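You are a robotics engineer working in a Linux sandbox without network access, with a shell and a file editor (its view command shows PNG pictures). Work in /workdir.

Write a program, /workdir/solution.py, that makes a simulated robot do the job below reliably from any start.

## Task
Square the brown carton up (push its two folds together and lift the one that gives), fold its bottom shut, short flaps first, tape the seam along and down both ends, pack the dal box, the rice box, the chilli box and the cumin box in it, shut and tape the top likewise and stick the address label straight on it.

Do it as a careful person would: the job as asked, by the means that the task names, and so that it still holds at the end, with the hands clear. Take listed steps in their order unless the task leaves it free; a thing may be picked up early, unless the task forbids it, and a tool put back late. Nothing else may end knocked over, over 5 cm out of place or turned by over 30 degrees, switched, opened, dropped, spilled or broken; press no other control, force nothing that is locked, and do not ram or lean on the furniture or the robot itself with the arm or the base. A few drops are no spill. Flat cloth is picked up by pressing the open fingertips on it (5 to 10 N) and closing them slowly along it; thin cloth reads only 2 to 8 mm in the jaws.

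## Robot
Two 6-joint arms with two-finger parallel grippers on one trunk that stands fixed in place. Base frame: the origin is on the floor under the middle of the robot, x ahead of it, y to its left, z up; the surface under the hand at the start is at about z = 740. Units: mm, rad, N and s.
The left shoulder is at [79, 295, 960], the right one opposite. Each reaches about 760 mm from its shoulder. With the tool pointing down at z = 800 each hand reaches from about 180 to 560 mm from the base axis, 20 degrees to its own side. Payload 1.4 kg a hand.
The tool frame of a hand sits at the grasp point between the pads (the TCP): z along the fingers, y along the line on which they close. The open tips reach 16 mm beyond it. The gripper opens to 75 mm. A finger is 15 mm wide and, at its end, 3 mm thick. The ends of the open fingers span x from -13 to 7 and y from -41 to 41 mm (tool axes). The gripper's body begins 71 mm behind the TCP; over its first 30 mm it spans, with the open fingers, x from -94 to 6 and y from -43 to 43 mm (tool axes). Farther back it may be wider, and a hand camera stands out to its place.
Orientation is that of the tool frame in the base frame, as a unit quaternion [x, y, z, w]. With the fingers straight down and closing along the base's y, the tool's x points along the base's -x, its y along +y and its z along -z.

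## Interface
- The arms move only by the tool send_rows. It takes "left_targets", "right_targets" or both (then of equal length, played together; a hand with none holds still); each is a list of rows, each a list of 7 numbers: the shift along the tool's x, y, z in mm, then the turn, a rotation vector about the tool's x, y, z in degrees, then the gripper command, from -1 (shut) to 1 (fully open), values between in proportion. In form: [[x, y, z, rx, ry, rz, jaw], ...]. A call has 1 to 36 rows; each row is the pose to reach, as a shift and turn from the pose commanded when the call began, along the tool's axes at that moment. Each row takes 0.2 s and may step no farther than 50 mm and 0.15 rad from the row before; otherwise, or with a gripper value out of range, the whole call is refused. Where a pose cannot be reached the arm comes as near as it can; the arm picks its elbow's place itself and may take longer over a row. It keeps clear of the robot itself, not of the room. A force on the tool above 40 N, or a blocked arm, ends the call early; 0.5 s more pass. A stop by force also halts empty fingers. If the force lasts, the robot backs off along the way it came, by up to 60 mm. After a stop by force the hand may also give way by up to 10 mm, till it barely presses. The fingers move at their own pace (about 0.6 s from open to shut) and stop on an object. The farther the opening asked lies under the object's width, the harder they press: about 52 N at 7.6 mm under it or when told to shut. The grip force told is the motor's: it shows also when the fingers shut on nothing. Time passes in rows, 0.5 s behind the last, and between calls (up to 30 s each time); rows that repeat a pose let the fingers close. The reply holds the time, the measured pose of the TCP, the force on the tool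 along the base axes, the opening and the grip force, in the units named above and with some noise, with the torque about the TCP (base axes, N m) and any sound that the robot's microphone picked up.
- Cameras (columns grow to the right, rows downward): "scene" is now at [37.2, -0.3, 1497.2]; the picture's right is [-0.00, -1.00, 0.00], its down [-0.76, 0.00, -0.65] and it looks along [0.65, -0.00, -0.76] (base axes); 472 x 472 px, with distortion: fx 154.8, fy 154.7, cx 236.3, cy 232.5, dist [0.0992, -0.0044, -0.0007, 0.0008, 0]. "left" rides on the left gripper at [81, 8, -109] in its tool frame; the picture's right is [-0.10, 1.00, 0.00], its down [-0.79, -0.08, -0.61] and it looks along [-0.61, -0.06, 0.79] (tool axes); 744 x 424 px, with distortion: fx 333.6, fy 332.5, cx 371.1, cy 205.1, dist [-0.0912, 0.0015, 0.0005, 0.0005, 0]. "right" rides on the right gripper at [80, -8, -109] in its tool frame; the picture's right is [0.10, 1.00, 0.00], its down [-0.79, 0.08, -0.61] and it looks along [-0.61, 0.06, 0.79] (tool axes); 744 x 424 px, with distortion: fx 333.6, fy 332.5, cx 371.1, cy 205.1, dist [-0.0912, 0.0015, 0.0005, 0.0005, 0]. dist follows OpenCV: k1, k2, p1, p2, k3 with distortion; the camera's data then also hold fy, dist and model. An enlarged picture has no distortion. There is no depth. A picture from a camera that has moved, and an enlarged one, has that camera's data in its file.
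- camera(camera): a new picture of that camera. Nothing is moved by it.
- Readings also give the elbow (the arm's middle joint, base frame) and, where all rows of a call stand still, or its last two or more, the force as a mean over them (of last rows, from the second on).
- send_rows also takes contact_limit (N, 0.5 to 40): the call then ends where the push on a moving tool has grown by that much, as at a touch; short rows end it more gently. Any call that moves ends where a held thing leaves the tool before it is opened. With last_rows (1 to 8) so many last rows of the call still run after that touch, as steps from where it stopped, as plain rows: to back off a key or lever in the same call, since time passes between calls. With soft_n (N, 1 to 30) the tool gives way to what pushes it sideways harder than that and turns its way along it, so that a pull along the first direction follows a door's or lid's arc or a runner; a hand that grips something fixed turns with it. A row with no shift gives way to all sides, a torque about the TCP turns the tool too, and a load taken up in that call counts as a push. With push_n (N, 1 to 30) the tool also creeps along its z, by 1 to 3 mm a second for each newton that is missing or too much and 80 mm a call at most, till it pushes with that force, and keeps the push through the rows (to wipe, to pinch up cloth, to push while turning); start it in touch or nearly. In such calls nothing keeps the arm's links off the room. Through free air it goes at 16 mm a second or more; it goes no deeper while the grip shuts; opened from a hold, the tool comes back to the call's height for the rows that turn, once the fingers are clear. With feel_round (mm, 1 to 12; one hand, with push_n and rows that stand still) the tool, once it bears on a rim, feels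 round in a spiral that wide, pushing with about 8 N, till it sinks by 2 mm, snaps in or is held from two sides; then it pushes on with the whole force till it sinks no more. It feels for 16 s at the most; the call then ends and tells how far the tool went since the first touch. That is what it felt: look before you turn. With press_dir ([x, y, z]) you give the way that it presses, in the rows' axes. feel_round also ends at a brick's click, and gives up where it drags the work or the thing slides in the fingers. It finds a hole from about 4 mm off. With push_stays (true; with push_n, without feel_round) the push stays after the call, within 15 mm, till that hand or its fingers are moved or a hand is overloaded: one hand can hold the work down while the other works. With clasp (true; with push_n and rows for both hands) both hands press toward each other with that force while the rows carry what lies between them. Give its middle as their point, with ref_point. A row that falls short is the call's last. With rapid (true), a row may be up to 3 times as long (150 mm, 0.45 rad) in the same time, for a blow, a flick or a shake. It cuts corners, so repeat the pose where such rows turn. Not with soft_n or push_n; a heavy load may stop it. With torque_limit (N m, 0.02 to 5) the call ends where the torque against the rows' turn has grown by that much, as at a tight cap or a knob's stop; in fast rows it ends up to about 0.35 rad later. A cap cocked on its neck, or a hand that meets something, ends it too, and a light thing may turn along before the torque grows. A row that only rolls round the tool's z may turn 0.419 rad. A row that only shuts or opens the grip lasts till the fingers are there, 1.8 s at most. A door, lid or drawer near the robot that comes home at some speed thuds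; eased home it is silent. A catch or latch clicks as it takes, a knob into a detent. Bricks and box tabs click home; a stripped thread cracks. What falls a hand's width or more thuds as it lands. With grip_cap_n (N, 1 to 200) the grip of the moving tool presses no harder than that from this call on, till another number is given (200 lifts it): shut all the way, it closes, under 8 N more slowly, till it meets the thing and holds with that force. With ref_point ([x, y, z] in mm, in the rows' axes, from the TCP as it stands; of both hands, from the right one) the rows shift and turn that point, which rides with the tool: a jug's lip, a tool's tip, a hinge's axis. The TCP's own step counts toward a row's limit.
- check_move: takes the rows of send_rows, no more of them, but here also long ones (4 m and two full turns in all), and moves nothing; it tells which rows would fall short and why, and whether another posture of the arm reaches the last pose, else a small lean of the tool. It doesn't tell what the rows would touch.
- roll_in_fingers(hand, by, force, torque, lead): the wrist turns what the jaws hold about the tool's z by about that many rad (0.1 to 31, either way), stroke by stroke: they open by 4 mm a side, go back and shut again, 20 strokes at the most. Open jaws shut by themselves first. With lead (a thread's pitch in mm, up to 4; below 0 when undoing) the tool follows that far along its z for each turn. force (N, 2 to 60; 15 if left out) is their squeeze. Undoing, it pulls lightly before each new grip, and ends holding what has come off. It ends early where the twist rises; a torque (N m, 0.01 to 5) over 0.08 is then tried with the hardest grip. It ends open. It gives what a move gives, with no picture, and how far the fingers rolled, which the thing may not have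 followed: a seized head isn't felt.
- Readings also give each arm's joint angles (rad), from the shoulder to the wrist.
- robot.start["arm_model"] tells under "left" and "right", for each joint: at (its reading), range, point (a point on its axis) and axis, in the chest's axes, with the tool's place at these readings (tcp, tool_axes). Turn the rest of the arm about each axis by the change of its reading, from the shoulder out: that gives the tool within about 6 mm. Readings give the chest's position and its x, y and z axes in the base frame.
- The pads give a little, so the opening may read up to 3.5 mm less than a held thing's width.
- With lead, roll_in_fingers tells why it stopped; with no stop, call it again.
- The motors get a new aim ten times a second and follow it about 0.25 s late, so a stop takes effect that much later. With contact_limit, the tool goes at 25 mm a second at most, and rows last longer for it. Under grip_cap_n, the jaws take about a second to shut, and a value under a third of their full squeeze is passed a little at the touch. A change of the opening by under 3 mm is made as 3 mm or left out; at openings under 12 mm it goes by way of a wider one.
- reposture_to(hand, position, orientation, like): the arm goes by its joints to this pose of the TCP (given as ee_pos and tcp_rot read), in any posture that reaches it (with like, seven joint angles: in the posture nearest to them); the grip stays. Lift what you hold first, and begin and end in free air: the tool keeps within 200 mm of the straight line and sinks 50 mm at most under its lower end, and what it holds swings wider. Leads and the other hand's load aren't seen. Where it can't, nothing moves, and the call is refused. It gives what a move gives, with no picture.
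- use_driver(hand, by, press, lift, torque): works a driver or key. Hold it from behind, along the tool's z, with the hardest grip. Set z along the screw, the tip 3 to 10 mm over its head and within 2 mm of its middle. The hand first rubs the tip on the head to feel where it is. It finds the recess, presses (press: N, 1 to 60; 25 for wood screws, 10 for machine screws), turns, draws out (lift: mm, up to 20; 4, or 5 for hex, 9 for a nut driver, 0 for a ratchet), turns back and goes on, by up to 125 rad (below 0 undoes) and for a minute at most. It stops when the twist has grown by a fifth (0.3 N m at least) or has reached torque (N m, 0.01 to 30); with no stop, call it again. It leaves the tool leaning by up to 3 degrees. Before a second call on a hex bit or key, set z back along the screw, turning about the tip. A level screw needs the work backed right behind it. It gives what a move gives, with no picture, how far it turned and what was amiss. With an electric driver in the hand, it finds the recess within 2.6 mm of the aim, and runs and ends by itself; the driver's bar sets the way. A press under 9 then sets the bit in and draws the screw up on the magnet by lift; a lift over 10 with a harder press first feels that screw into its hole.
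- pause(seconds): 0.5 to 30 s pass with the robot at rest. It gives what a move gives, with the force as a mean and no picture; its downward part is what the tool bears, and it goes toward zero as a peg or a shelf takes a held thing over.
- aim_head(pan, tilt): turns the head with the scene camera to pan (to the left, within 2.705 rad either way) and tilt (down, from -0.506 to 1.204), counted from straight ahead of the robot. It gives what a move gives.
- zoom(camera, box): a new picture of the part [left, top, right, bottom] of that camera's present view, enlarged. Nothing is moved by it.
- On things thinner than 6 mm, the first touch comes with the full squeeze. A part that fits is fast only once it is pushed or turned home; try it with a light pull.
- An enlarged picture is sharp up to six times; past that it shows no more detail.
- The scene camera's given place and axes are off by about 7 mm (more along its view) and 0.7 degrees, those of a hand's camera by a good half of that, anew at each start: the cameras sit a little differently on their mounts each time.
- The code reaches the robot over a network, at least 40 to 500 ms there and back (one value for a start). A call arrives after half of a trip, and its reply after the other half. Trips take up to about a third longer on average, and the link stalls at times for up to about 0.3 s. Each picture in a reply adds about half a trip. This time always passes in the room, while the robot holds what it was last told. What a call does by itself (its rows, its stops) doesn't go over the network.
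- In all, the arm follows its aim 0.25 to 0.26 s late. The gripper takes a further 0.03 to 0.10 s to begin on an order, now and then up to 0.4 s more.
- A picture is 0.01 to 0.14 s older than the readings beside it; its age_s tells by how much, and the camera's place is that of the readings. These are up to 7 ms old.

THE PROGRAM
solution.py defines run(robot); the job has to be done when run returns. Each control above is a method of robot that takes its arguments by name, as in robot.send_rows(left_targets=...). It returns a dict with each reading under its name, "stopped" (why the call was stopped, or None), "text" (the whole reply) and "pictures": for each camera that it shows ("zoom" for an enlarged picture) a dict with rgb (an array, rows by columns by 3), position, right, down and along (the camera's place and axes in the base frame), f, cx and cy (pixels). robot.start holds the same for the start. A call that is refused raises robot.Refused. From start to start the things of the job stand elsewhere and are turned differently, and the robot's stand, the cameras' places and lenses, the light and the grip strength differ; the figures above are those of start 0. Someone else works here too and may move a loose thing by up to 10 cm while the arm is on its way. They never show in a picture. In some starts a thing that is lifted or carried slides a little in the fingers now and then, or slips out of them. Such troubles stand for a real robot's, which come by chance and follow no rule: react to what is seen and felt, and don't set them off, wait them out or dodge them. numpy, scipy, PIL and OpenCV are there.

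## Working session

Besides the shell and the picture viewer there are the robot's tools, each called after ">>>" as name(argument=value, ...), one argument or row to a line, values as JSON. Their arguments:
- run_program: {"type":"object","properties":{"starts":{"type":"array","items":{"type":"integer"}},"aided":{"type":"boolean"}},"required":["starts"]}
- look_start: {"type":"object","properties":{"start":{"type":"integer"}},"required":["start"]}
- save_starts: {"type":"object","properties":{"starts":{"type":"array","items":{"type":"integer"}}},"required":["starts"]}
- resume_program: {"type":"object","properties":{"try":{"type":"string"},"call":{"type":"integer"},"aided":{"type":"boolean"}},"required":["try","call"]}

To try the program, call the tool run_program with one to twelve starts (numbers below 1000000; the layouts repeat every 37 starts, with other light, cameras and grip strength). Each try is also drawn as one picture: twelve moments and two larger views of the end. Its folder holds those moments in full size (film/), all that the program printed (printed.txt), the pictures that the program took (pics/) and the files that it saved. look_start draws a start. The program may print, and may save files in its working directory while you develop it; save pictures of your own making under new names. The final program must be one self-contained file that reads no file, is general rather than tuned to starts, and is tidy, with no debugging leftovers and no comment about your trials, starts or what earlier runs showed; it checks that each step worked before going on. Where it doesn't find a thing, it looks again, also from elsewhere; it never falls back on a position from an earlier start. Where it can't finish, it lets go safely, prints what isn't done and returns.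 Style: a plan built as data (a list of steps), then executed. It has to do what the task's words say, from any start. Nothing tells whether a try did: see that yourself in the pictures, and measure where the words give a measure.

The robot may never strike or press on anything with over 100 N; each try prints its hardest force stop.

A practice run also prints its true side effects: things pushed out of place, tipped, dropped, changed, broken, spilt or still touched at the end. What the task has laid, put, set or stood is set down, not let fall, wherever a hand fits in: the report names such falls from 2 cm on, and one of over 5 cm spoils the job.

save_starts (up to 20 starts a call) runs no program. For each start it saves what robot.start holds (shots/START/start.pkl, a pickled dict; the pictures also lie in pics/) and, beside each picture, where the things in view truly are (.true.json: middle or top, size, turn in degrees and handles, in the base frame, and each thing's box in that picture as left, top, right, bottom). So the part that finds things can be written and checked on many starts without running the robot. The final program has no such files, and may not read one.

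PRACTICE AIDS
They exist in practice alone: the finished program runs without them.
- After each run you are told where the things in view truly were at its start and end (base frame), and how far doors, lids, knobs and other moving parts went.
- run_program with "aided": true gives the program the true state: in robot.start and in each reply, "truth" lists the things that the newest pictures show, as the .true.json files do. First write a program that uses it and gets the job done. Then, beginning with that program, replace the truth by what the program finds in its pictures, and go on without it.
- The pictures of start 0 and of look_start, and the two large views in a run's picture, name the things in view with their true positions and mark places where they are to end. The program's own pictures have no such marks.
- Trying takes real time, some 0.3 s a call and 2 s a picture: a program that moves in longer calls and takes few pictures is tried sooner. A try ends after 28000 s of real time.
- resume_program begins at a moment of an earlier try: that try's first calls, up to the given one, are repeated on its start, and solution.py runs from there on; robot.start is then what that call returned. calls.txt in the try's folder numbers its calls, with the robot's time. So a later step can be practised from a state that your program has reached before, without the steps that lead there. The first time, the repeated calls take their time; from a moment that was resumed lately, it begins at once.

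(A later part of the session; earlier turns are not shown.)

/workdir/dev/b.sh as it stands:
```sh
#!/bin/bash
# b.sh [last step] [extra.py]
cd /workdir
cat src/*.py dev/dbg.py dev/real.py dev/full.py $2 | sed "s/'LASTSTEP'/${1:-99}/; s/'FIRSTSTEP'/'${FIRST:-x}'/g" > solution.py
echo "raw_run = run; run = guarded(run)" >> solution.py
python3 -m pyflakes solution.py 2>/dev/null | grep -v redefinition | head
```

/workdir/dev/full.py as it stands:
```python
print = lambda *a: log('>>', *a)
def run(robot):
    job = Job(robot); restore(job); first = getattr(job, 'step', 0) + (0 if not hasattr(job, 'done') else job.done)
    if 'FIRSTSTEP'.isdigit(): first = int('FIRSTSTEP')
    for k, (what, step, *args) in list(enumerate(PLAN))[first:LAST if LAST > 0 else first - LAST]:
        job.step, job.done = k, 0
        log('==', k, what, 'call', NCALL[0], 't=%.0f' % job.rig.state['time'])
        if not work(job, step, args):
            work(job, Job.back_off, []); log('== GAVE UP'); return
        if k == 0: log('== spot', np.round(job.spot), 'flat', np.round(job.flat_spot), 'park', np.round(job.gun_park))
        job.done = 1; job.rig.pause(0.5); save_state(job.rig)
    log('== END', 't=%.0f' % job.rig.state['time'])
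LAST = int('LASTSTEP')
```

```bash
cd /workdir; cat src/z_run.py; cat src/b_rig.py
```

```text
def work(job, step, arguments):
    """Does a step, and begins it again with free hands if it goes wrong. Tells whether it is done."""
    for attempt in range(3):
        try:
            if attempt:
                job.back_off()
            step(job, *arguments)
            return True
        except (Trouble, job.rig.robot.Refused) as trouble:
            print('Trouble:', trouble)
    return False


def run(robot):
    job = Job(robot)
    for k, (what, step, *arguments) in enumerate(PLAN):
        if not work(job, step, arguments):
            work(job, Job.back_off, [])
            print('Not done:', '; '.join(left[0] for left in PLAN[k:]))
            return
    print('The carton is packed, taped and labelled.')
# ---------------------------------------------------------------- moving

REST = {h: Goal(np.array([270.0, 560 * s, 1040]), tool(heading(50 * s, 50))) for h, s in SIDE.items()}


class Rig:
    """Both arms, moved through goals in the base frame."""

    def __init__(self, robot):
        self.robot = robot
        self.state = robot.start
        self.aim = {h: Goal(*self.pose(h), min(75, self.gap(h) + 0.5)) for h in HANDS}
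        self.heard = ''

    def pose(self, hand):
        return np.array(self.state[hand + '_ee_pos']), Rotation.from_quat(self.state[hand + '_tcp_rot']).as_matrix()

    def tip(self, hand):
        p, R = self.pose(hand)
        return p + R @ FINGERTIP

    def lag(self, hand):
        """How far the hand is held back from its aim."""
        return self.aim[hand].p - self.pose(hand)[0]

    def gap(self, hand):
        return self.state[hand + '_finger_gap']

    def call(self, name, **arguments):
        self.state = {**self.state, **getattr(self.robot, name)(**arguments)}
        self.heard += ''.join(line for line in self.state['text'].splitlines() if line.startswith('heard'))
        return self.state

    def pause(self, seconds):
        self.call('pause', seconds=seconds)

    def move(self, *stops, step=45, turn=8, hold=0, **options):
        """Goes in straight lines through the stops, each a dict of goals by hand."""
        now = {h: self.aim[h] for h in HANDS if any(h in stop for stop in stops)}
        rows = []
        for stop in stops:
            stop = {h: stop.get(h, now[h]) for h in now}
            stop = {h: g if g.gap is not None else g._replace(gap=now[h].gap) for h, g in stop.items()}
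            spin = {h: Rotation.from_matrix(now[h].R.T @ stop[h].R).as_rotvec() for h in now}
            n = max(max(np.linalg.norm(stop[h].p - now[h].p) / step, np.degrees(np.linalg.norm(spin[h])) / turn) for h in now)
            n = max(1, int(np.ceil(n - 1e-6)))
            for k in np.arange(1, n + 1) / n:
                rows.append({h: Goal(now[h].p + k * (stop[h].p - now[h].p),
                                     now[h].R @ Rotation.from_rotvec(k * spin[h]).as_matrix(), stop[h].gap) for h in now})
            now = stop
        rows += rows[-1:] * hold
        for first in range(0, len(rows), 36):
            self.send(rows[first:first + 36], options)

    def send(self, rows, options):
        targets = {}
        for h in rows[0]:
            p, R, _ = self.aim[h]
            targets[h + '_targets'] = [[*map(float, R.T @ (row[h].p - p)),
                                        *map(float, Rotation.from_matrix(R.T @ row[h].R).as_rotvec(degrees=True)),
                                        float(np.clip(row[h].gap / 37.5 - 1, -1, 1))] for row in rows]
        reply = self.call('send_rows', **targets, **options)
        self.aim.update(rows[-1])
        for h in HANDS:
            fell_short = re.search(r'%s hand out of reach[^(]*\b%d \(' % (h, len(rows)), reply['text'])
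            if reply['stopped'] or fell_short or h in rows[0] and 'now the measured' in reply['text']:
                self.aim[h] = Goal(*self.pose(h), self.aim[h].gap)
        if reply['stopped']:
            raise (Slipped if 'left the tool' in reply['stopped'] else Trouble)('a move ended early: ' + reply['stopped'])

    def arc(self, goals):
        """Stops that lead to the goals by turning the joints evenly."""
        ends = {h: (solve(h, *self.aim[h][:2])[0], solve(h, *g[:2])[0]) for h, g in goals.items()}
        n = 1 + int(max(np.abs(b - a).max() for a, b in ends.values()) / 7)
        return [{h: Goal(*chain(h, a + (b - a) * k / n)[:2], goals[h].gap) for h, (a, b) in ends.items()}
                for k in range(1, n + 1)]

    def swing(self, goals, *stops, **options):
        self.move(*self.arc(goals), *stops, **options)

    def shifted(self, by, hands=HANDS, gap=None):
        """Goals that lie by that much from where the hands are now."""
        return {h: Goal(self.pose(h)[0] + by, self.pose(h)[1], gap) for h in hands}

    def jaws(self, hand, gap, hold=3, **options):
        self.move({hand: self.aim[hand]._replace(gap=gap)}, hold=hold, **options)

    def rest(self, *hands):
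        """Takes the hands out of the way. There, in free air, a lost aim shows and is set right."""
        self.swing({h: REST[h] for h in hands or HANDS}, hold=1)
        for h in hands or HANDS:
            (p, R), wanted = self.pose(h), Rotation.from_matrix(REST[h].R)
            if np.linalg.norm(p - REST[h].p) > 6 or np.degrees((wanted.inv() * Rotation.from_matrix(R)).magnitude()) > 2.5:
                self.call('reposture_to', hand=h, position=list(REST[h].p), orientation=list(wanted.as_quat()))
```

```bash
cd /workdir; sed -n 1,470p src/e_job.py
```

```text
# ---------------------------------------------------------------- the steps

LOADED = 60  # by how much the hands work nearer the heavy end of the packed carton
BRIDGE_OUT = (-8, 22, 0), (0, 5, 0), (15, 0, 0), (50, 0, 20), (75, 0, 70), (80, 0, 230)  # lift, force and way back
TAPE_DOWN = {'bottom': 48, 'top': 80}  # at the top, the strip on an end meets the one from the bottom


class Roller:
    """Leads the roller of the held gun to places (s, t, z) of the carton, whatever the soft arm lags or misreads."""

    def __init__(self, rig, c, face):
        self.rig, self.c, self.face = rig, c, face
        self.lag, self.error = np.zeros(3), -ROLLER_SAG * Z

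    def at(self, where, push=np.zeros(3)):
        return rolling(self.c, self.face, *(where + self.lag - self.error), push @ [self.c.e, self.c.f, Z])

    def fly(self, *stops):
        self.rig.move(*map(self.at, stops), step=30, hold=1)

    def roll(self, *where, along=0, across=0, down=0):
        """Goes there, pushing one way. Returns by how much it has missed the place."""
        push = np.array([along, across, -down])
        self.lag = self.lag * (push == 0)
        for attempt in range(3):
            self.rig.move(self.at(where, push), step=7, hold=1)
            p, R = self.rig.pose('right')
            roller = p + R @ ROLLER[self.face]
            miss = np.array([*self.c.local(roller), roller[2]]) + self.error - where
            if np.abs(miss[push == 0]).max() < 4.5 or attempt == 2:
                return miss
            self.lag = self.lag - np.clip(miss, -15, 15) * (push == 0)

    def feel(self, axis, *where, **push):
        """Touches a face of the carton, which shows where the roller truly is along that axis."""
        for attempt in range(5):
            miss = self.roll(*where, **push)[axis]
            self.error[axis] -= np.clip(miss, -30, 30)
            log('   feel', axis, round(miss))
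            if abs(miss) < 6:
                return
        if abs(miss) > 25:
            raise Trouble('the roller does not meet the carton where it should')


class Job:
    def __init__(self, robot):
        self.rig = Rig(robot)
        self.eyes = Eyes(self.rig)
        self.boxes = {}
        self.carton = self.joints = self.spot = self.flat_spot = self.bridge = None
        self.gun = self.gun_home = self.gun_park = self.label = None
        self.creased = None  # the side whose near long flap was last folded right down
        self.heavy_end = 1  # the side of the carton on which the heavy boxes are
        self.loads, self.pressed = {}, False  # how to set down what a hand carries; whether the left one keeps the flaps shut

    def look(self, shape):
        found = self.eyes.carton(self.carton, shape)
        self.carton, self.joints = found.place, found.joints
        return self.carton

    def follow(self, shape):
        self.carton = self.eyes.follow(self.carton, shape)
        return self.carton

    def free_hand(self, hand):
        rig = self.rig
        self.loads.pop(hand, None)
        rig.jaws(hand, 70)
        p, R = rig.pose(hand)
        rig.move({hand: eased(hand, p + max(30, (990 if self.carton.distance(Place(*p)) < 150 else 900) - p[2]) * Z, R)})
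        rig.rest(hand)

    def back_off(self):
        """Sets down what the hands carry and takes them out of the way."""
        rig = self.rig
        self.bridge, self.pressed = None, False
        for hand in ('right', 'left'):
            p, R = rig.pose(hand)
            if hand in self.loads and rig.gap(hand) > 10:
                rig.move({hand: eased(hand, p + max(80, 1020 - p[2]) * Z, R)}, step=20)
                self.loads[hand]()
            elif self.carton and np.linalg.norm(p - REST[hand].p) > 30:
                rig.move({hand: eased(hand, p - 35 * R[:, 2] + 25 * Z, R)}, step=15)
                self.free_hand(hand)

    # -- making room

    def survey(self):
        rig, eyes = self.rig, self.eyes
        rig.move({h: eased(h, rig.pose(h)[0] + 40 * Z, rig.pose(h)[1]) for h in HANDS})
        rig.rest()
        eyes.calibrate()
        self.look('lying')
        self.gun = self.gun_home = eyes.gun(None)
        self.label = eyes.label(None)
        self.boxes = {name: eyes.box(name, None)[0] for name in BOXES}
        self.choose_spots()

    def choose_spots(self):
        """Where the carton is squared up and worked on, and where the gun lies meanwhile."""
        edges, fixed, feeder = self.eyes.edges, self.eyes.fixed, Room(covered(self.label, FEEDER_SHAPE))
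        spots = [Place(60 + r * cos(a), r * sin(a), 87 + a) for a in range(-10, 21, 2) for r in range(340, 431, 10)]
        self.spot = spot = min(spots, key=lambda c: (
            5 * edges.lack(c, POINT, 125) + 5 * fixed.lack(c, POINT, 195) + edges.lack(c.moved(440), POINT, 20) / 2
            + 3 * feeder.lack(c, WORK_ZONE, 20) + 2 * abs(c.yaw - 94) + abs(np.hypot(c.x - 60, c.y) - 390) / 2))
        flats = [spot.moved(25 + s, t, turn) for s in range(-40, 101, 20) for t in range(-40, 41, 10) for turn in (-15, -10, -5, 0)]
        gun = Room(covered(self.gun, GUN_SHAPE))
        self.flat_spot = flat = min(flats, key=lambda c: (
            5 * edges.lack(c, patch(-300, 130, 0, 0), 90) + 5 * fixed.lack(c, FLAT_SHAPE, 25) + gun.lack(c, PRISING_ZONE, 10) / 2
            + 5 * feeder.lack(c, PRISING_ZONE, 15) + 5 * feeder.lack(c, FLAT_SHAPE, 20)
            + c.distance(spot.moved(25)) / 2 + abs(c.yaw - spot.yaw)))
        work = Room(covered(spot, WORK_ZONE))
        parks = [Place(x, y, bearing([x - 60, y + 300]) + a)
                 for x in range(300, 521, 20) for y in range(-600, -299, 20) for a in (-100, -90, -80, -72, 72, 80, 90, 100)]
        self.gun_park = min(parks, key=lambda g: (
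            5 * edges.lack(g, GUN_SHAPE, 5) + 5 * fixed.lack(g, GUN_SHAPE, 25) + work.lack(g, GUN_SHAPE, 0)
            + abs(np.hypot(g.x - 60, g.y + 300) - 360) / 3))

    def clear_boxes(self):
        sweep = [covered(self.carton.toward(self.flat_spot, k), FLAT_SHAPE) for k in (0, 0.5, 1)]
        zone = Room(np.any(sweep + [covered(self.spot, WORK_ZONE), covered(self.flat_spot, PRISING_ZONE)], 0))
        for name in sorted(BOXES, key=lambda n: zone.lack(self.boxes[n], POINT, 500)):
            for attempt in range(4):
                if not zone.lack(self.boxes[name], box_shape(name), 0):
                    break
                try:
                    self.move_box(name, self.free_place(name, zone))
                    break
                except Slipped:
                    self.lost(name)
                    self.find_box(name)

    def free_place(self, name, zone):
        shape = box_shape(name)
        others = Room(np.any([self.eyes.edges.free < 0] + [covered(p, box_shape(n)) for n, p in self.boxes.items() if n != name], 0))
        places = [Place(x, y, yaw) for x in range(240, 741, 20) for y in range(100, 681, 20) for yaw in (0, 45, 90, 135)]
        cost = lambda p: (9 * self.eyes.fixed.lack(p, shape, 40) + 9 * others.lack(p, shape, 28) + 9 * zone.lack(p, shape, 12)
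                          + self.eyes.edges.lack(p, POINT, 125) / 2 + max(0, abs(np.hypot(p.x - 60, p.y - 300) - 370) - 100) / 2
                          + 4 * max(0, np.hypot(p.x - 60, p.y - 300) - 590) + p.distance(self.boxes[name]) / 20)
        handy = lambda p, grips: min(awkward(p, Box(name, *BOXES[name]), grip) for grip in grips)
        return min(sorted(places, key=cost)[:120], key=lambda p: cost(p) + 3 * handy(p, CARRYING_GRIPS) + min(handy(p, packing_grips(name)), 40))

    # -- the boxes

    def drag(self, hand, top, way, force):
        """Draws a thing along with a fingertip on its top. One that stands on end falls over."""
        rig = self.rig
        rig.swing(pressing(hand, top + 110 * Z), pressing(hand, top + 25 * Z))
        rig.move(pressing(hand, top), pressing(hand, top, force), step=8, hold=1)
        rig.move(*[pressing(hand, top + k * way, force) for k in (0.3, 0.6, 1)], step=12, hold=2)
        rig.move(pressing(hand, top + way), pressing(hand, top + way + 110 * Z), step=20)
        rig.rest(hand)

    def lost(self, name):
        self.eyes.fallen.add(name)
        self.free_hand('left')

    def find_box(self, name):
        for attempt in range(3):
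            at, box = self.eyes.box(name, self.boxes[name])
            self.boxes[name] = at
            if box.height < box.length:
                return at, box
            way = np.sign(self.eyes.edges.lack(at.moved(-90), POINT, 200) - self.eyes.edges.lack(at.moved(90), POINT, 200) + 0.1)
            self.drag('left', at.at(5 * way, 0, TABLE + box.height), 80 * way * at.e, 3.5)
        raise Trouble('could not lay the %s box down' % name)

    def take_box(self, name, grips, handicap):
        """Takes the box by the handiest of the grips. Returns the box as it lies and that grip."""
        rig, tried = self.rig, []
        for attempt in range(5):
            at, box = self.find_box(name)
            grip = min(grips, key=lambda g: awkward(at, box, g) + handicap(box, g) + 10 * tried.count(g))
            tried.append(grip)
            rig.swing(on_box(at, box, grip, 130, 75), on_box(at, box, grip, 15, back=45), hold=3)
            seen, near = self.eyes.box_below(name, at)
            if seen and seen.distance(at) < 35 and abs(seen.yaw - at.yaw) < 20 and near.height < near.length:
                self.boxes[name] = seen
                rig.move(on_box(seen, near, grip, back=45), on_box(seen, near, grip), step=15, hold=2)
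                rig.jaws('left', 0, hold=5, grip_cap_n=SQUEEZE[name])
                if BOXES[name][1] - 8 < rig.gap('left') < 70:
                    self.loads['left'] = lambda: self.set_box(near, grip, seen)
                    return near, grip
                rig.jaws('left', 75)
                rig.move(on_box(seen, near, grip, back=45))
            rig.move(on_box(at, box, grip, 130))
            rig.rest('left')
        raise Trouble('could not take the %s box' % name)

    def carry(self, *stops, **options):
        self.rig.move(*stops, **options)
        if self.rig.gap('left') < 25:
            raise Slipped('the box is not in the fingers')

    def set_box(self, box, grip, to):
        rig = self.rig
        rig.swing(on_box(to, box, grip, 100), on_box(to, box, grip, 25))
        self.carry(on_box(to, box, grip), step=10, hold=1)
        rig.jaws('left', 75)
        del self.loads['left']
        rig.move(on_box(to, box, grip, back=45), on_box(to, box, grip, 130))
        self.boxes[box.name] = to
        rig.rest('left')

    def move_box(self, name, to):
        way = lambda box, grip: min((awkward(p, box, grip), p) for p in (to, to.moved(turn=180)))
        box, grip = self.take_box(name, CARRYING_GRIPS, lambda box, grip: way(box, grip)[0])
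        self.carry(on_box(self.boxes[name], box, grip, 100), step=25)
        self.set_box(box, grip, way(box, grip)[1])

    def pack(self, name):
        """Brings the box where it can be gripped for its slot, puts it in and sees that it is there."""
        grips, moves = packing_grips(name), 0
        for attempt in range(7):
            c = self.centre('open', FACE['top'] - 35)
            at, box = self.find_box(name)
            try:
                if moves < 2 and min(awkward(at, box, g) for g in grips) > 14:
                    self.move_box(name, self.free_place(name, Room(covered(c, patch(-240, 240, -190, 190)))))
                    moves += 1
                    continue
                packed = self.put_in(*self.take_box(name, grips, lambda box, grip: 0))
            except Slipped:
                self.lost(name)
                packed = self.eyes.packed(name, c)
            self.rig.rest('left')
            if packed:
                del self.boxes[name]
                return
        raise Trouble('the %s box is not in the carton' % name)

    def put_in(self, box, grip):
        """The hand is wider than the box, so it goes down between the flaps before it goes aside to the box's row.

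        Tells whether the box went in; if it meets something at every place tried, it is set back on the table."""
        rig, at = self.rig, self.boxes[box.name]
        beside = lambda lift: on_box(self.carton.moved(265), box, grip._replace(turn=0), lift)
        self.carry(on_box(at, box, grip, 50), on_box(at, box, grip, 120), step=25)
        rig.swing(beside(125), beside(255))
        c, width = self.look('open'), rig.gap('left')
        over = lambda *how: over_slot(c, box, *how)
        rig.swing(over(250, 0.3, 0.65), over(200, 0.3, 0.65), hold=1)
        self.carry(over(160, 0.3, 0.65), over(110, 0.6, 0.95), step=15)
        for across, along in ((0.9, 1), (0.55, 0.9), (1.3, 1), (0.9, 1.15)):
            rig.move(over(95, across, along), over(42, across, along), step=12, hold=2)
            grep(self, 'half')
            if rig.lag('left')[2] > -13:
                break
            rig.move(over(95, across, along), step=15)
        else:
            rig.move(over(160, 0.3, 0.65), over(250, 0.3, 0.65), step=20)
            rig.swing(beside(255), beside(125))
            self.set_box(box, grip, at)
            return False
        across = max(across, 1.15)
        self.carry(over(25, across), over(0, across), step=8, hold=2)
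        grep(self, 'in')
        rig.jaws('left', min(75, width + 11))
        del self.loads['left']
        rig.move(over(40, across), over(70, across), over(130, 0.5, 0.75), over(200, 0.3, 0.65), step=20)
        return True

    # -- the gun

    def find_gun(self):
        """A gun that has landed far off or by the feeder is drawn in. One on its edge is laid flat."""
        for attempt in range(6):
            self.gun = gun = self.eyes.gun(self.gun)
            edge, feeder = self.eyes.gun_edge, Room(covered(self.label, FEEDER_SHAPE))
            if gun.distance(Place(*arm_base('right'))) > 555 or feeder.lack(gun, POINT, 60) or edge and attempt == 2:
                top = gun.at(97, 0, 856 - 8 * edge) if edge else gun.at(105, -15 * self.eyes.gun_face, 797)
                self.drag('right', top, 150 * unit(self.gun_park.at(z=top[2]) - top), 5 if edge else 12)
            elif edge:
                self.tip_gun(42 * edge)
            else:
                return gun
        raise Trouble('could not lay the tape gun flat and within reach')

    def tip_gun(self, angle):
        """Takes the end of the handle and leans the gun over, so that its hub comes up."""
        rig = self.rig
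        on = lambda taping, *how, **more: on_gun(self.gun.moved(-55 if taping else -30), taping, *how, **more)
        taping = max((True, False), key=lambda way: min(margin(on(way)), margin(on(way, 15, lean=angle))))
        rig.swing(on(taping, 170, gap=75), on(taping, 50))
        rig.move(on(taping), step=15, hold=2)
        rig.jaws('right', 0, grip_cap_n=200)
        rig.move(on(taping, 15, lean=angle), turn=5, hold=1)
        rig.jaws('right', 75)
        rig.move(on(taping, 70, lean=angle / 2), on(taping, 170), step=20)
        rig.rest('right')

    def take_gun(self, taping):
        rig, eyes = self.rig, self.eyes
        over = lambda lift, *how, **more: on_gun(self.gun, taping, lift + eyes.gun_rise, *how, **more)
        for attempt in range(3):
            rig.swing(over(170, gap=70), over(120), hold=3)
            self.gun = eyes.gun_below(self.gun, 12) or self.gun
            rig.move(over(70), step=25, hold=3)
            seen = eyes.gun_below(self.gun, 4)
            if seen:
                short_of_plate = (12 + 6 * attempt) * (eyes.gun_face < 0 and not taping)
                self.gun = seen.moved(-short_of_plate)
                rig.move(over(45), over(0), step=15, hold=2)
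                rig.jaws('right', 0, grip_cap_n=200)
                if 15 < rig.gap('right') < 32:
                    self.loads['right'] = lambda: self.lay_gun(self.gun_park, taping)
                    rig.move(over(40, True), step=15)
                    return
                rig.jaws('right', 70)
            rig.move(over(130))
            rig.rest('right')
            self.find_gun()
        raise Trouble('could not take the tape gun')

    def lay_gun(self, place, taping):
        self.rig.swing(on_gun(place, taping, 100, True), on_gun(place, taping, 30, True))
        self.gun = place
        self.rig.move(on_gun(place, taping, 0, True), on_gun(place, taping), step=10, hold=1)
        self.free_hand('right')

    def bring_gun(self, place):
        """Has the gun lie at the place, by way of its parking place if one grip can't do it."""
        aim, to = place, None
        for attempt in range(6):
            gun = self.find_gun()
            miss = wrap(np.array(gun) - place)
            if gun.distance(place) < 30 and abs(miss[2]) < 9:
                return
            if to == aim and gun.distance(place) < 60 and abs(miss[2]) < 20:
                aim = Place(*(aim - miss))
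            taping, to = max(((taping, to) for to in (aim, self.gun_park) for taping in (False, True)),
                             key=lambda way: min(margin(on_gun(gun, way[0])), margin(on_gun(way[1], way[0])), 2))
            try:
                self.take_gun(taping)
                self.rig.move(on_gun(self.gun, taping, 100, True), step=25)
                self.lay_gun(to, taping)
            except Slipped:
                self.free_hand('right')
                to = None
        raise Trouble('could not put the tape gun in its place')

    def park_gun(self):
        self.bring_gun(self.gun_park)

    def return_gun(self):
        self.bring_gun(self.gun_home)

    # -- squaring up

    def place_flat(self):
        """Drags the flat carton with a fingertip on each end."""
        rig, to = self.rig, self.flat_spot
        if Room(covered(self.find_gun(), GUN_SHAPE)).lack(to, PRISING_ZONE, 0):
            self.park_gun()
        on = lambda c, z, force=0: {**pressing('left', c.at(60, 0, z), force), **pressing('right', c.at(-230, 0, z), force)}
        for attempt in range(3):
            c = self.look('lying')
            if c.distance(to) < 18 and abs(c.yaw - to.yaw) < 4:
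                return
            rig.swing(on(c, 880), on(c, 775))
            rig.move(on(c, 753), on(c, 753, 6), step=8, hold=1)
            rig.move(*[on(c.toward(to, k), 753, 6) for k in (0.25, 0.5, 0.75, 1)], step=12, hold=2)
            rig.move(on(to, 765), on(to, 880), step=25)
            self.carton = to
            rig.rest()

    def prise(self, higher, hardest, out):
        """Pushes the folds together and lifts the right one. Tells whether it gave."""
        rig, c = self.rig, self.carton
        level = lambda z: prising(c, 0, dict.fromkeys(HANDS, z), out=out)
        span = lambda: np.linalg.norm(rig.tip('left') - rig.tip('right'))
        rig.swing(level(880), level(770))
        rig.move(level(736), step=12, hold=2)
        floor = {h: rig.tip(h)[2] for h in HANDS}
        floor['right'] += higher
        at = lambda angle: prising(c, angle, floor, np.interp(angle, [9, 15, 32, 42, 60, 90], [hardest, hardest - 3, 13, 6, 2, 1]))
        rig.move(prising(c, 2, floor, 0, 15), prising(c, 2, floor, 3), prising(c, 2, floor, 10), step=6, hold=1)
        flat = span()
        rig.move(*map(at, range(2, 33, 3)), step=12, hold=2)
        grep(self, 'p32 %.0f' % (flat - span()))
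        if np.linalg.norm(rig.lag('right')) < 10 or span() > flat - 9 and self.joints[0] < 12:
            rig.move(*map(at, range(29, 4, -6)), prising(c, 5, floor), prising(c, 5, floor, 0, 30), level(880), step=15)
            return False
        rig.move(*map(at, range(35, 102, 3)), hold=1)
        return True

    def overbend(self):
        """Takes the walls well past the upright, so that they spring back to it."""
        rig, c = self.rig, self.carton
        rig.move({'left': touch('left', c.at(170, 0, 770), leaning(c, -50))}, {'left': touch('left', c.at(260, 0, 900), leaning(c, -40))})
        rig.move(*[overbending(c, a, force=np.interp(a, [101, 120], [0, 4])) for a in range(104, 135, 3)])
        rig.pause(14)
        grep(self, 'bent')
        rig.move(*[overbending(c, a, 190) for a in range(135, 80, -5)], overbending(c, 80, 230))

    def square_up(self):
        for how in ((0, 20, 17), (-2, 24, 28), (2, 24, 17), (0, 28, 36), (-4, 24, 17), (4, 24, 28)):
            self.look('lying')
            grep(self, 'raised %.0f' % self.joints[0])
            if self.joints[0] > 68:
                return
            self.place_flat()
            if self.prise(*how):
                self.overbend()
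            self.rig.rest()
        raise Trouble('the folds did not give')

    # -- moving the carton

    def slide(self, z, line, to):
        """Takes the carton between two fingertips and slides it to another place. Standing on its flaps, it is lifted a little."""
        rig, c = self.rig, self.carton
        packed, lift, turn = len(BOXES) - len(self.boxes), 12 * (z > 860), to.yaw - c.yaw
        force, way = 4 + 1.1 * packed, to.at() - c.at()
        friction = dict(twist=0.6 * packed * np.clip(turn / 8, -1, 1), drag=0.55 * packed * way / max(np.linalg.norm(way), 25))
        on = lambda place, *how, **more: squeezing(place, line + place.yaw - c.yaw, *how, **more)
        tips = lambda: np.array([*(rig.tip('left') + rig.tip('right'))[:2] / 2, bearing(rig.tip('left') - rig.tip('right'))])
        rig.move(on(c, z, 0, 25))
        rig.move(on(c, z), on(c, z, force), step=8, hold=1)
        wanted, aim = tips() + to - np.array(c), to
        rig.move(*[on(c.toward(to, k), z + lift, force, **friction) for k in np.linspace(0, 1, 3 + int(abs(turn) / 7))], step=15, hold=2)
        for attempt in range(3):
            lag = wrap(wanted - tips())
            grep(self, 'lag %s' % lag.round())
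            if np.all(np.abs(lag) < [6, 6, 2]):
                break
            aim = Place(*(to + np.clip(aim + lag - to, -25, 25)))
            rig.move(on(aim, z + lift, force, **friction), step=10, hold=2)
        rig.move(on(to, z, force), on(to, z), on(to, z, 0, 25), step=10)
        self.carton = to
        return line + turn

    def shove(self, z, by):
        """Pushes the carton away, in line with the middle of its load."""
        rig, packed = self.rig, len(BOXES) - len(self.boxes)
        c = self.carton.moved(30 * (packed > 0) * self.heavy_end)
        rig.swing(shoving(c, 970, off=30))
        rig.move(shoving(c, z, off=25), step=25)
        rig.move(shoving(c, z), shoving(c.moved(t=by), z, 1 + 1.2 * packed), step=8, hold=2)
        grep(self, 'shoved')
        rig.move(shoving(c, z, off=15), shoving(c, 970, off=30), step=25)
        self.carton = self.carton.moved(t=by)
        rig.rest('left')

    def centre(self, shape, z):
        """Brings the carton back to its spot if it has strayed. The whole hands hold it best, where they can reach its ends."""
        c, aim = self.look(shape), self.spot
        for attempt in range(4):
            along, across = self.spot.local(c.at())
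            height, roll = (855, 8) if shape == 'bottom' else (814, 175)
            in_line = shape != 'lying' and abs(along) < 70 and abs(c.yaw - self.spot.yaw) < 22
            if c.distance(self.spot) < 28 and abs(c.yaw - self.spot.yaw) < 6 and -22 < across:
                break
            if in_line and attempt < 3 and min(margin(clasping(c, height + up, roll, out=out)) for up, out in ((0, 0), (70, 60))) > 3:
                self.roll_over(10, (height, height + 8, height), roll, roll)
            elif in_line and across < -22:
                self.shove(850 if shape == 'bottom' else 810, -across)
            else:
                self.rig.swing(squeezing(c, c.yaw, z + 70, out=70))
                line = self.slide(z, c.yaw, aim)
                self.rig.move(squeezing(aim, line, z + 70, out=70))
                self.rig.rest()
                aim = aim.moved(turn=np.clip(self.spot.yaw - self.look(shape).yaw, -12, 12))
            c = self.look(shape)
        return c

    def turn_round(self, side):
```

```bash
cd /workdir; sed -n 471,909p src/e_job.py
```

```text
        rig, z = self.rig, FACE[side] - 35
        line = self.look(side).yaw
        rig.swing(squeezing(self.carton, line, z + 60, out=70))
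        for yaw, normal in ((135, 0), (225, 90), (180 + self.spot.yaw, 180)):
            c = self.look(side)
            rig.move(*[squeezing(c, a, z, out=30) for a in np.linspace(line, c.yaw - normal, 10)])
            line = self.slide(z, c.yaw - normal, self.spot._replace(yaw=yaw))
        self.carton, self.heavy_end = self.spot, self.heavy_end * (1 if side == 'bottom' else -1)
        rig.move(squeezing(self.carton, line, z + 60, out=70))
        rig.rest()

    def roll_over(self, force, heights, first, last, loose=False):
        """Takes the carton between both hands, rolls it about its long axis and sets it down on its spot.

        A loose carton tends to shear one way as it rolls, which the hands make up for."""
        rig, c, spot = self.rig, self.carton, self.spot
        low, high, end = heights
        hold = lambda at, z, roll, *how, **more: clasping(at, z, roll, *how, loose=loose, skew=loose * (first - roll) / 18, **more)
        rig.swing(hold(c, low + 70, first, out=60))
        rig.move(hold(c, low, first, out=25))
        rig.move(hold(c, low, first), hold(c, low, first, force), step=8, hold=1)
        grep(self, 'clasped')
        if abs(np.linalg.norm(rig.tip('left') - rig.tip('right')) - 2 * END) > 45:
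            raise Trouble('the hands have missed the ends of the carton')
        rig.move(hold(spot, high, first, force), step=10, hold=1)
        rig.move(*[hold(spot, high, a, force) for a in range(first, last + 1, 5)], hold=1)
        grep(self, 'rolled')
        rig.move(hold(spot, end - 5, last, force, weight=0), step=8, hold=1)
        grep(self, 'down')
        rig.move(hold(spot, end, last), hold(spot, end, last, out=25), step=8)
        rig.move(hold(spot, end + 90, max(8, last - 25), out=70))
        self.carton = spot
        rig.rest()

    def stand_up(self):
        self.centre('lying', 829)
        self.roll_over(8, (829, 920, 877), 25, 115, loose=True)

    def true_up(self):
        """Takes the standing carton between the hands again if it is off its spot or askew, short of where they would slip."""
        for attempt in range(2):
            c = self.look('stand')
            grep(self, 'shear %.0f' % self.joints[4])
            if not 12 < abs(self.joints[4]) < 17.5 and c.distance(self.spot) < 35 and abs(c.yaw - self.spot.yaw) < 12:
                return
            self.roll_over(8, (877, 890, 877), 115, 115, loose=True)
        self.look('stand')

    def flip(self):
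        """Rolls the carton over till its taped seam is out of sight, and straightens a flap that has bent under it."""
        bent = False
        for attempt in range(3):
            if len(self.eyes.bare_seam(self.look('bottom'), 'bottom')) > 70:
                if bent:
                    self.centre('open', FACE['top'] - 35)
                    self.spread_long(FACE['top'], 20)
                return
            self.centre('bottom', 855)
            bent = self.joints[5] > 8
            self.roll_over(10, (855, 908, 814), 8, 188)
        raise Trouble('the carton did not turn over')

    # -- the flaps

    def spread_long(self, z, angle, inside=-45):
        """Bends the long flaps outward; they bar the way of the short ones if they lean in."""
        rig, c = self.rig, self.carton
        rig.swing(spreading(c, z + 120, inside, 110), spreading(c, z + 80, inside))
        rig.move(spreading(c, z, inside), spreading(c, z, -20), step=15)
        rig.move(*[spreading(c, z, a, force=4) for a in (0, angle / 2, angle)], step=10, hold=10)
        grep(self, 'spread')
        rig.move(spreading(c, z, -10), spreading(c, z + 70, -20), spreading(c, z + 100, -20, 110), step=25)
        rig.rest()

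    def fold_short(self, side):
        """At the bottom the flaps are overbent and stay. At the top the boxes are in the way of that, so a hand keeps them down."""
        rig, z = self.rig, FACE[side]
        most, t = (160, 0) if side == 'bottom' else (105, -20)
        on = lambda *how, **more: on_short_flaps(self.carton, *how, t=t, **more)
        fold = lambda first, last: rig.move(*[on(z, a, force=min(a / 5, 4)) for a in range(first, last + 1, 5)], step=15, hold=1)
        off = lambda *hands: rig.move(*[on(z, a, 10, hands=hands) for a in range(most - 10, 39, -10)], on(z + 20, 20, 70, hands=hands), step=20)
        for attempt in range(4):
            self.true_up() if side == 'bottom' else self.centre('top ajar', z - 40)
            rig.swing(on(z + 30, 0, 70), on(z, 0, 25))
            fold(0, 40)
            grep(self, 'span %.0f' % np.linalg.norm(rig.tip('left') - rig.tip('right')))
            if np.linalg.norm(rig.tip('left') - rig.tip('right')) < 215:
                break
            rig.move(on(z, 0, 25), on(z + 30, 0, 70), step=20)
            self.spread_long(z, 20 + 8 * attempt)
        else:
            raise Trouble('the short flaps did not fold')
        fold(45, most)
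        rig.pause(12)
        grep(self, 'short')
        if side == 'bottom':
            resisted = all(np.linalg.norm(rig.lag(h)) > 8 for h in HANDS)
            off(*HANDS)
            rig.rest()
            if not resisted:
                raise Trouble('a short flap has slipped from under the fingers')
        else:
            off('right')
            self.lay_bridge(z)
            off('left')

    def lay_bridge(self, z):
        """The right hand takes its short flap down again and slides on, over the one that the left hand holds."""
        rig = self.rig
        for aside in (0, -15):
            c = self.carton.moved(t=aside)
            rig.swing(bridging(c, z, 80, back=230), bridging(c, z, 80, back=110), bridging(c, z, 75, back=65))
            rig.move(bridging(c, z, 14, 2.5, 65), step=8, hold=1)
            grep(self, 'between')
            if rig.tip('right')[2] < z + 45:
                break
            rig.move(bridging(c, z, 75, back=65), bridging(c, z, 80, back=110), step=15)
        else:
            raise Trouble('the hand does not get between the long flaps')
        rig.move(bridging(c, z, 20, 2.5), step=8, hold=2)
        grep(self, 'slid')
        self.bridge = c = c.moved(*np.clip(BRIDGE_TIP - c.local(rig.tip('right')) + [0, 4], 0, [15, 12]))
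        rig.move(bridging(c, z, 20, 2.5), bridging(c, z, -5, 8), bridging(c, z, -8, 22), step=8, hold=1, contact_limit=30)
        grep(self, 'bridge')

    def fold_over_bridge(self, z):
        """Folds the near long flap till it keeps the short ones down, and lifts the bridge out. Tells whether the flap gave way.

        The flap is left time to set, since the carton slides under a firm push once the bridge has gone."""
        rig, c = self.rig, self.follow('top')
        near = lambda *how, s=0: on_near_flap(c.moved(LOADED + s), z, *how)
        push = lambda angle: np.interp(angle, [0, 12], [0, 9])

        def fold(first, last):
            rig.move(*[{**near(a, np.interp(a, [5, 25], [lever, 70]), push(a)), **bridging(self.bridge, z, -8, 22, brace=push(a) / 3)}
                       for a in range(first, last + 1, 5)], step=12, hold=2)
            grep(self, 'near %d' % last)
            if abs(self.follow('top').yaw - c.yaw) > 10:
                raise Trouble('the carton has turned under the hand')
            return c.local(rig.tip('left'))[1] - c.local(self.carton.at(LOADED - 28))[1]

        rig.swing(near(0, 135, 0, 60, s=140))
        for lever in (61, 49):
            rig.move(near(0, 125, 0, 50, s=40), near(0, lever, 0, 12))
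            upright = fold(0, 10)
            if rig.lag('left') @ c.f > 7:
                break
        if upright + 14 > fold(15, 60):
            rig.move(near(0, 64, 0, 12), near(0, 125, 0, 50, s=40), step=20)
            rig.move(*[bridging(self.bridge, z, *way) for way in BRIDGE_OUT], step=15)
            rig.rest()
            return False
        rig.pause(14)
        rig.move(*[{**near(40, 70, 2), **bridging(self.bridge, z, *way)} for way in BRIDGE_OUT], step=12)
        grep(self, 'drawn')
        if self.follow('top').distance(c) > 35:
            raise Trouble('the hand has dragged the carton along')
        return True

    def trap_short(self, z):
        """Has the near long flap of the top keep the short ones down, with the left hand on it."""
        for attempt in range(3):
            if not self.bridge:
                self.centre('top ajar', z - 40)
                self.spread_long(z, 25, -58)
                self.fold_short('top')
            gave, self.bridge = self.fold_over_bridge(z), None
            if gave:
                return
        raise Trouble('the short flaps bar the long one')

    def fold_long(self, side):
        """Creases the near long flap, while the right hand backs the carton up, and then shuts both."""
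        rig, z = self.rig, FACE[side]
        first, along = (40, LOADED) if side == 'top' else (0, 0)
        if self.creased == side:
            return self.hold_down(side, True)
        if side == 'top':
            self.trap_short(z)
        else:
            c = self.look('bottom ajar')
            rig.swing(on_near_flap(c.moved(80), z, 0, 125, off=50), on_near_flap(c, z, 0, 64, off=12))
        c = self.reach_behind(z, along)
        rig.move(*[{**on_near_flap(c, z, a, *crease(a)), **on_far_flap(c, z, 0, 43, backing(a))} for a in range(first, 96, 5)], step=12, hold=15)
        grep(self, 'long')
        reached = rig.tip('left')
        rig.move(*[{**on_near_flap(c, z, a, lever, off=off), **on_far_flap(c, z, 0, 43, off=22)}
                   for a, lever, off in ((80, 56, 5), (45, 56, 12), (0, 20, 25))], step=20)
        if self.follow(side).local(reached)[1] < -76 or reached[2] > z + 35:
            raise Trouble('the near long flap did not fold')
        self.creased = side
        self.shut_long(side, -30)

    def reach_behind(self, z, along):
        """The right fingers go behind the far long flap, that far along it."""
        far = lambda s, lever, off: on_far_flap(self.carton.moved(s), z, 0, lever, off=off)
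        self.rig.swing(far(-160, 85, 25), far(-120, 45, 25))
        self.rig.move(far(-60, 45, 24), far(along - 10, 45, 22), far(along, 45, 8), step=25, hold=1)
        return self.carton.moved(along)

    def shut_long(self, side, along):
        """The right hand folds the far long flap, while the left backs the carton up and then holds both flaps down."""
        rig, z, c = self.rig, FACE[side], self.follow(side).moved(along)
        rig.move(*[{**on_near_flap(c, z, 0, -16, off=near), **on_far_flap(c, z, 0, 45, off=far)} for near, far in ((25, 22), (15, 8))], step=20)
        rig.move(*[{**on_near_flap(c, z, 0, -16, backing(a)), **on_far_flap(c, z, a, *crease(a))} for a in range(0, 96, 5)], step=12, hold=15)
        grep(self, 'far')
        rig.move(on_near_flap(c, z, 0, -10, off=25), on_near_flap(c.moved(60), z, 0, 80, off=50))
        self.follow(side)
        self.press_flaps(z, 1)
        rig.move(on_far_flap(c, z, 90, 56, off=10), on_far_flap(c.moved(-120), z, 80, 56, off=50))
        rig.rest('right')
        grep(self, 'shut', True)

    def press_flaps(self, z, ajar):
        """The left fingers come down on both long flaps and stay there. A near flap that is ajar would push them aside."""
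        rig, c = self.rig, self.carton
        down = ((50, 0, -12, 0), (40, 3, -9, 2.5), (20, 5, 0, 2.5), (0, 8, 4, 1), (0, 14, 0, 0), (0, 22, 0, 0))
        for attempt in range(3):
            rig.swing(holding(c, z + 120, 0, s=110, t=-12 * ajar), holding(c, z + 72, 0, t=-12 * ajar))
            rig.move(*[holding(c, z + lift, force, t=t * ajar, away=away * ajar) for lift, force, t, away in down], step=8, hold=1)
            grep(self, 'held')
            miss = self.carton.local(rig.tip('left'))[1]
            if abs(miss) < 20 and -14 < rig.tip('left')[2] - z < 24:
                self.pressed = True
                return
            rig.move(holding(c, z, 0, t=miss), holding(c, z + 72, 0, t=miss), step=12)
            c = c.moved(t=-miss / 3)
        raise Trouble('the long flaps are not down')

    # -- taping

    def hold_down(self, side, loose=False):
        """Has the carton on its spot with the left hand on its long flaps, which are loose till the first tape is on."""
        rig, z = self.rig, FACE[side]
        c = self.centre(side, z - 35)
        if loose:
            rig.swing(on_near_flap(c.moved(80), z, 0, 125, off=50), on_near_flap(c, z, 0, 20, off=25))
            self.reach_behind(z, -35)
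            self.shut_long(side, -35)
        else:
            self.press_flaps(z, 0)

    def let_go(self, side):
        if self.pressed:
            self.rig.move(holding(self.carton, FACE[side] + 10, 0), holding(self.carton, FACE[side] + 80, 0, s=130), step=20)
            self.rig.rest('left')
        self.pressed = False

    def tape(self, side, up_to):
        """Tapes the right end and the seam from there up to that point, which the left hand holds down till it is seen."""
        self.look(side)
        for attempt in range(5):
            strayed = self.carton.distance(self.spot) > 50 or abs(self.carton.yaw - self.spot.yaw) > 13
            if not self.pressed or strayed or abs(self.carton.local(self.rig.tip('left'))[1]) > 24 or min(self.joints[:2]) < 35:
                self.let_go(side)
                self.hold_down(side, up_to == 0)
            self.park_gun()
            try:
                self.take_gun(True)
                self.roll_tape(side)
                self.lay_gun(self.gun_park, True)
            except Slipped:
                self.free_hand('right')
            bare = self.eyes.bare_seam(self.look(side), side)
            grep(self, 'bare %s' % bare[[0, -1]] if np.any(bare < up_to) else 'taped')
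            if not np.any(bare < up_to) and self.eyes.taped_end(self.carton, side) >= TAPE_DOWN[side]:
                self.let_go(side)
                self.park_gun()
                return
        raise Trouble('the tape did not stick')

    def check_seam(self, side):
        """Looks at the whole seam with the hands away, and tapes again where it is bare."""
        for attempt in range(3):
            bare = self.eyes.bare_seam(self.look(side), side)
            grep(self, 'seam %s' % bare)
            if len(bare) < 2:
                return
            if bare[0] > 0:
                self.turn_round(side)
            self.hold_down(side)
            self.tape(side, 0)
        raise Trouble('the seam is not taped all along')

    def roll_tape(self, side):
        """Feels where the roller is, and rolls it the way that it pays the tape out, which depends on how the gun lay."""
        rig, top = self.rig, FACE[side]
        gun = Roller(rig, self.look(side), self.eyes.gun_face)
        end, far, crest = -END - ROLLER_RADIUS, HALF + ROLLER_SIDE, top + ROLLER_RADIUS
        hold = lambda *force: rig.move(holding(gun.c, top, *force))
        rig.move({**on_gun(self.gun, True, 190, True), **holding(gun.c, top, 22)}, step=30)
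        rig.swing(gun.at((-230, 0, top + 70)))
        gun.fly((-45, 0, top + 70), (-45, 0, crest + 15))
        gun.feel(2, -45, 0, crest, down=2.5)
        grep(self, 'touch')
        gun.fly((-45, 0, top + 45), (-25, far + 30, top + 45), (-25, far + 30, top - 30))
        gun.feel(1, -25, far, top - 30, across=-3)
        grep(self, 'side')
        gun.fly((-25, far + 25, top - 28), (-25, far + 25, top + 50), (-80, 30, top + 50), (end - 35, 0, top + 45))
        gun.fly((end - 30, 0, top - 30))
        hold(22, 2)
        gun.feel(0, end, 0, top - 30, along=4.5)
        grep(self, 'feel')

        def along_wall(first, last):
            """The tape is heard as it comes off the roll; if it isn't, the roller runs beside the seam."""
            for aside in (13, -26, 13):
                rig.heard = ''
                gun.roll(end, 0, first, along=5)
                grep(self, 'wall')
                gun.roll(end, 0, last, along=5)
                grep(self, 'wall')
                if 'rip' in rig.heard:
                    break
                gun.error[1] += aside
                gun.fly((end - 20, 0, last), (end - 20, 0, first))

        def land(s):
            """Sets the roller on the seam, and again farther in if it has gone down past the edge."""
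            for attempt in range(3):
                gun.roll(s, 0, crest + 14)
                if all(gun.roll(s, 0, crest, down=force)[2] > -15 for force in (3.5, 7.5)):
                    grep(self, 'top')
                    return
                gun.fly((end - 15, 0, top - 10), (end - 15, 0, crest + 25))
                gun.error[0] -= 8
            raise Trouble('the roller does not stay on the seam')

        if gun.face > 0:
            along_wall(top - 58, top - 4)
            gun.roll(end - 3, 0, crest + 16)
            hold(16)
            land(-118)
            gun.roll(14, 0, crest, down=7.5)
            grep(self, 'mid')
            gun.fly((10, 0, top + 25), (0, 0, top + 110))
        else:
            gun.fly((end - 20, 0, top - 30), (end - 20, 0, top + 45), (14, 0, top + 45))
            land(14)
            gun.roll(-118, 0, crest, down=7.5)
            grep(self, 'mid')
            gun.fly((-118, 0, top + 30), (end - 40, 0, top + 30))
            gun.roll(end - 30, 0, top - 22)
            along_wall(top - 18, top - 62)
            gun.fly((end - 15, 0, top - 55), (end - 90, 0, top - 20))
        gun.fly((-230, 0, top + 70))

    # -- the label

    def take_label(self, to):
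        """Feels how high the label lies, takes it by its end, short of the feeder's bar, and brings it over its place.

        Returns where the hand has to think that place is."""
        rig, top, aim = self.rig, FACE['top'], to
        self.label = label = self.eyes.label(self.label)
        rig.swing(on_label(label, -110, 890, 0), on_label(label, -10, 860))
        rig.move(on_label(label, -10, LABEL_TOP + 5), on_label(label, -10, LABEL_TOP + 5, force=4), step=6, hold=2)
        grep(self, 'dispenser')
        z = np.clip(rig.tip('right')[2] - 7, LABEL_TOP - 20, LABEL_TOP + 25)
        rig.move(on_label(label, -10, z + 35), on_label(label, -90, z + 35), on_label(label, -90, z + 5, 44), step=20, hold=1)
        for s in (-38, -45, -52):
            rig.move(on_label(label, s, z), step=12, hold=2)
            rig.jaws('right', 0)
            grep(self, 'pinched')
            if rig.gap('right') < 2.5:
                break
            rig.jaws('right', 44)
        else:
            raise Trouble('the fingers keep catching the label feeder')
        rig.move(on_label(label, s - 15, z + 18), on_label(label, s - 35, z + 78), step=8)
        rig.move(on_label(label, -80, top + 110))
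        rig.swing(on_label(aim, -27, top + 105, dip=32))
        for attempt in range(4):
            rig.move(on_label(aim, -27, top + 105, dip=32), on_label(aim, -27, top + 40, dip=32), step=10, hold=2)
            seen = self.eyes.held_label(to)
            grep(self, 'label %s' % (seen and np.r_[to.local(seen.at()), seen.yaw - to.yaw].round(1)))
            if seen is None:
                return None
            aside, turn = to.local(seen.at())[1], seen.yaw - to.yaw
            if abs(aside) < 5 and abs(turn) < 2 or attempt == 3:
                return aim
            rig.move(on_label(aim, -27, top + 105, dip=32), step=15)
            aim = aim.moved(0, -np.clip(aside, -25, 25), -np.clip(turn, -12, 12))

    def stick_label(self):
        """Lays the label on the near flap, pins it with a fingertip while the fingers come off it, and presses it all over."""
        rig, top = self.rig, FACE['top']
        to = self.centre('top', top - 35).moved(t=-42)
        for attempt in range(3):
            try:
                aim = self.take_label(to)
                if aim:
                    break
            except Slipped:
                pass
            self.free_hand('right')
        else:
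            raise Trouble('could not take the label')
        rig.move(on_label(aim, -27, top + 4, dip=32), step=8, hold=2)
        rig.swing(pressing('left', to.at(60, 0, top + 70)), pressing('left', to.at(25, 0, top + 15)))
        rig.move(pressing('left', to.at(25, 0, top), 5), step=8, hold=2)
        rig.jaws('right', 12)
        rig.move(on_label(aim, -70, top + 10, dip=32), step=8)
        rig.move(on_label(aim, -130, top + 90, dip=32))
        rig.rest('right')
        for s in (40, 14, -14, -40):
            rig.move(*[pressing('left', to.at(s, t, top + z), force) for t in (-22, 22) for z, force in ((12, 0), (0, 6), (0, 6), (12, 0))], step=20)
        rig.move(pressing('left', to.at(60, 0, top + 70)))
        rig.rest('left')
        c = self.look('top')
        stuck = self.eyes.stuck_label(c)
        grep(self, 'stuck %s %s' % (stuck and c.local(stuck.at()).round(), stuck and round(stuck.yaw - c.yaw, 1)))
        if not stuck or abs(stuck.yaw - c.yaw) > 6:
            raise Trouble('the label does not lie straight on the top')


# ---------------------------------------------------------------- the plan

def shut(side):
    return [('fold the short flaps of the ' + side, Job.fold_short, side),
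            ('fold the long flaps of the ' + side, Job.fold_long, side),
            ('tape one end and half the seam of the ' + side, Job.tape, side, 0),
            ('turn the carton round', Job.turn_round, side),
            ('hold the flaps of the %s down' % side, Job.hold_down, side),
            ('tape the other end and half of the ' + side, Job.tape, side, 20),
            ('see that the seam of the %s is taped all along' % side, Job.check_seam, side)]


PLAN = [('find the things', Job.survey),
        ('make room', Job.clear_boxes),
        ('square the carton up', Job.square_up),
        ('lay the tape gun ready', Job.park_gun),
        ('stand the carton bottom up', Job.stand_up),
        *shut('bottom'),
        ('turn the carton over', Job.flip),
        *[('pack the %s box' % name, Job.pack, name) for name in BOXES],
        *shut('top'),
        ('stick the label on', Job.stick_label),
        ('put the tape gun back', Job.return_gun)]
```

```bash
cd /workdir; cp -r src src_bak11; dev/b.sh; python3 -c "import ast;ast.parse(open('solution.py').read())"; cat dev/tr.sh
```

```text
#!/bin/bash
# tr.sh RUNNO : troubles per start
for d in /workdir/runs/$1_start*; do echo -n "${d##*start}: "; grep -E "^== [0-9]|Trouble|GAVE|Traceback|Error" $d/dbg.txt | sed -E 's/ +/ /g; s/^== ([0-9]+) .* t=([0-9]+)/#\1@\2/; s/a move ended early: //; s/; the commanded.*//; s/\(the readings.*//; s/>> Trouble: //; s/stopped in row//; s/the force on the tool passed its limit/force/' | cut -c1-90 | awk '/^#/{last=$0;next}{printf "%s %s; ", last, $0}'; echo; done
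```

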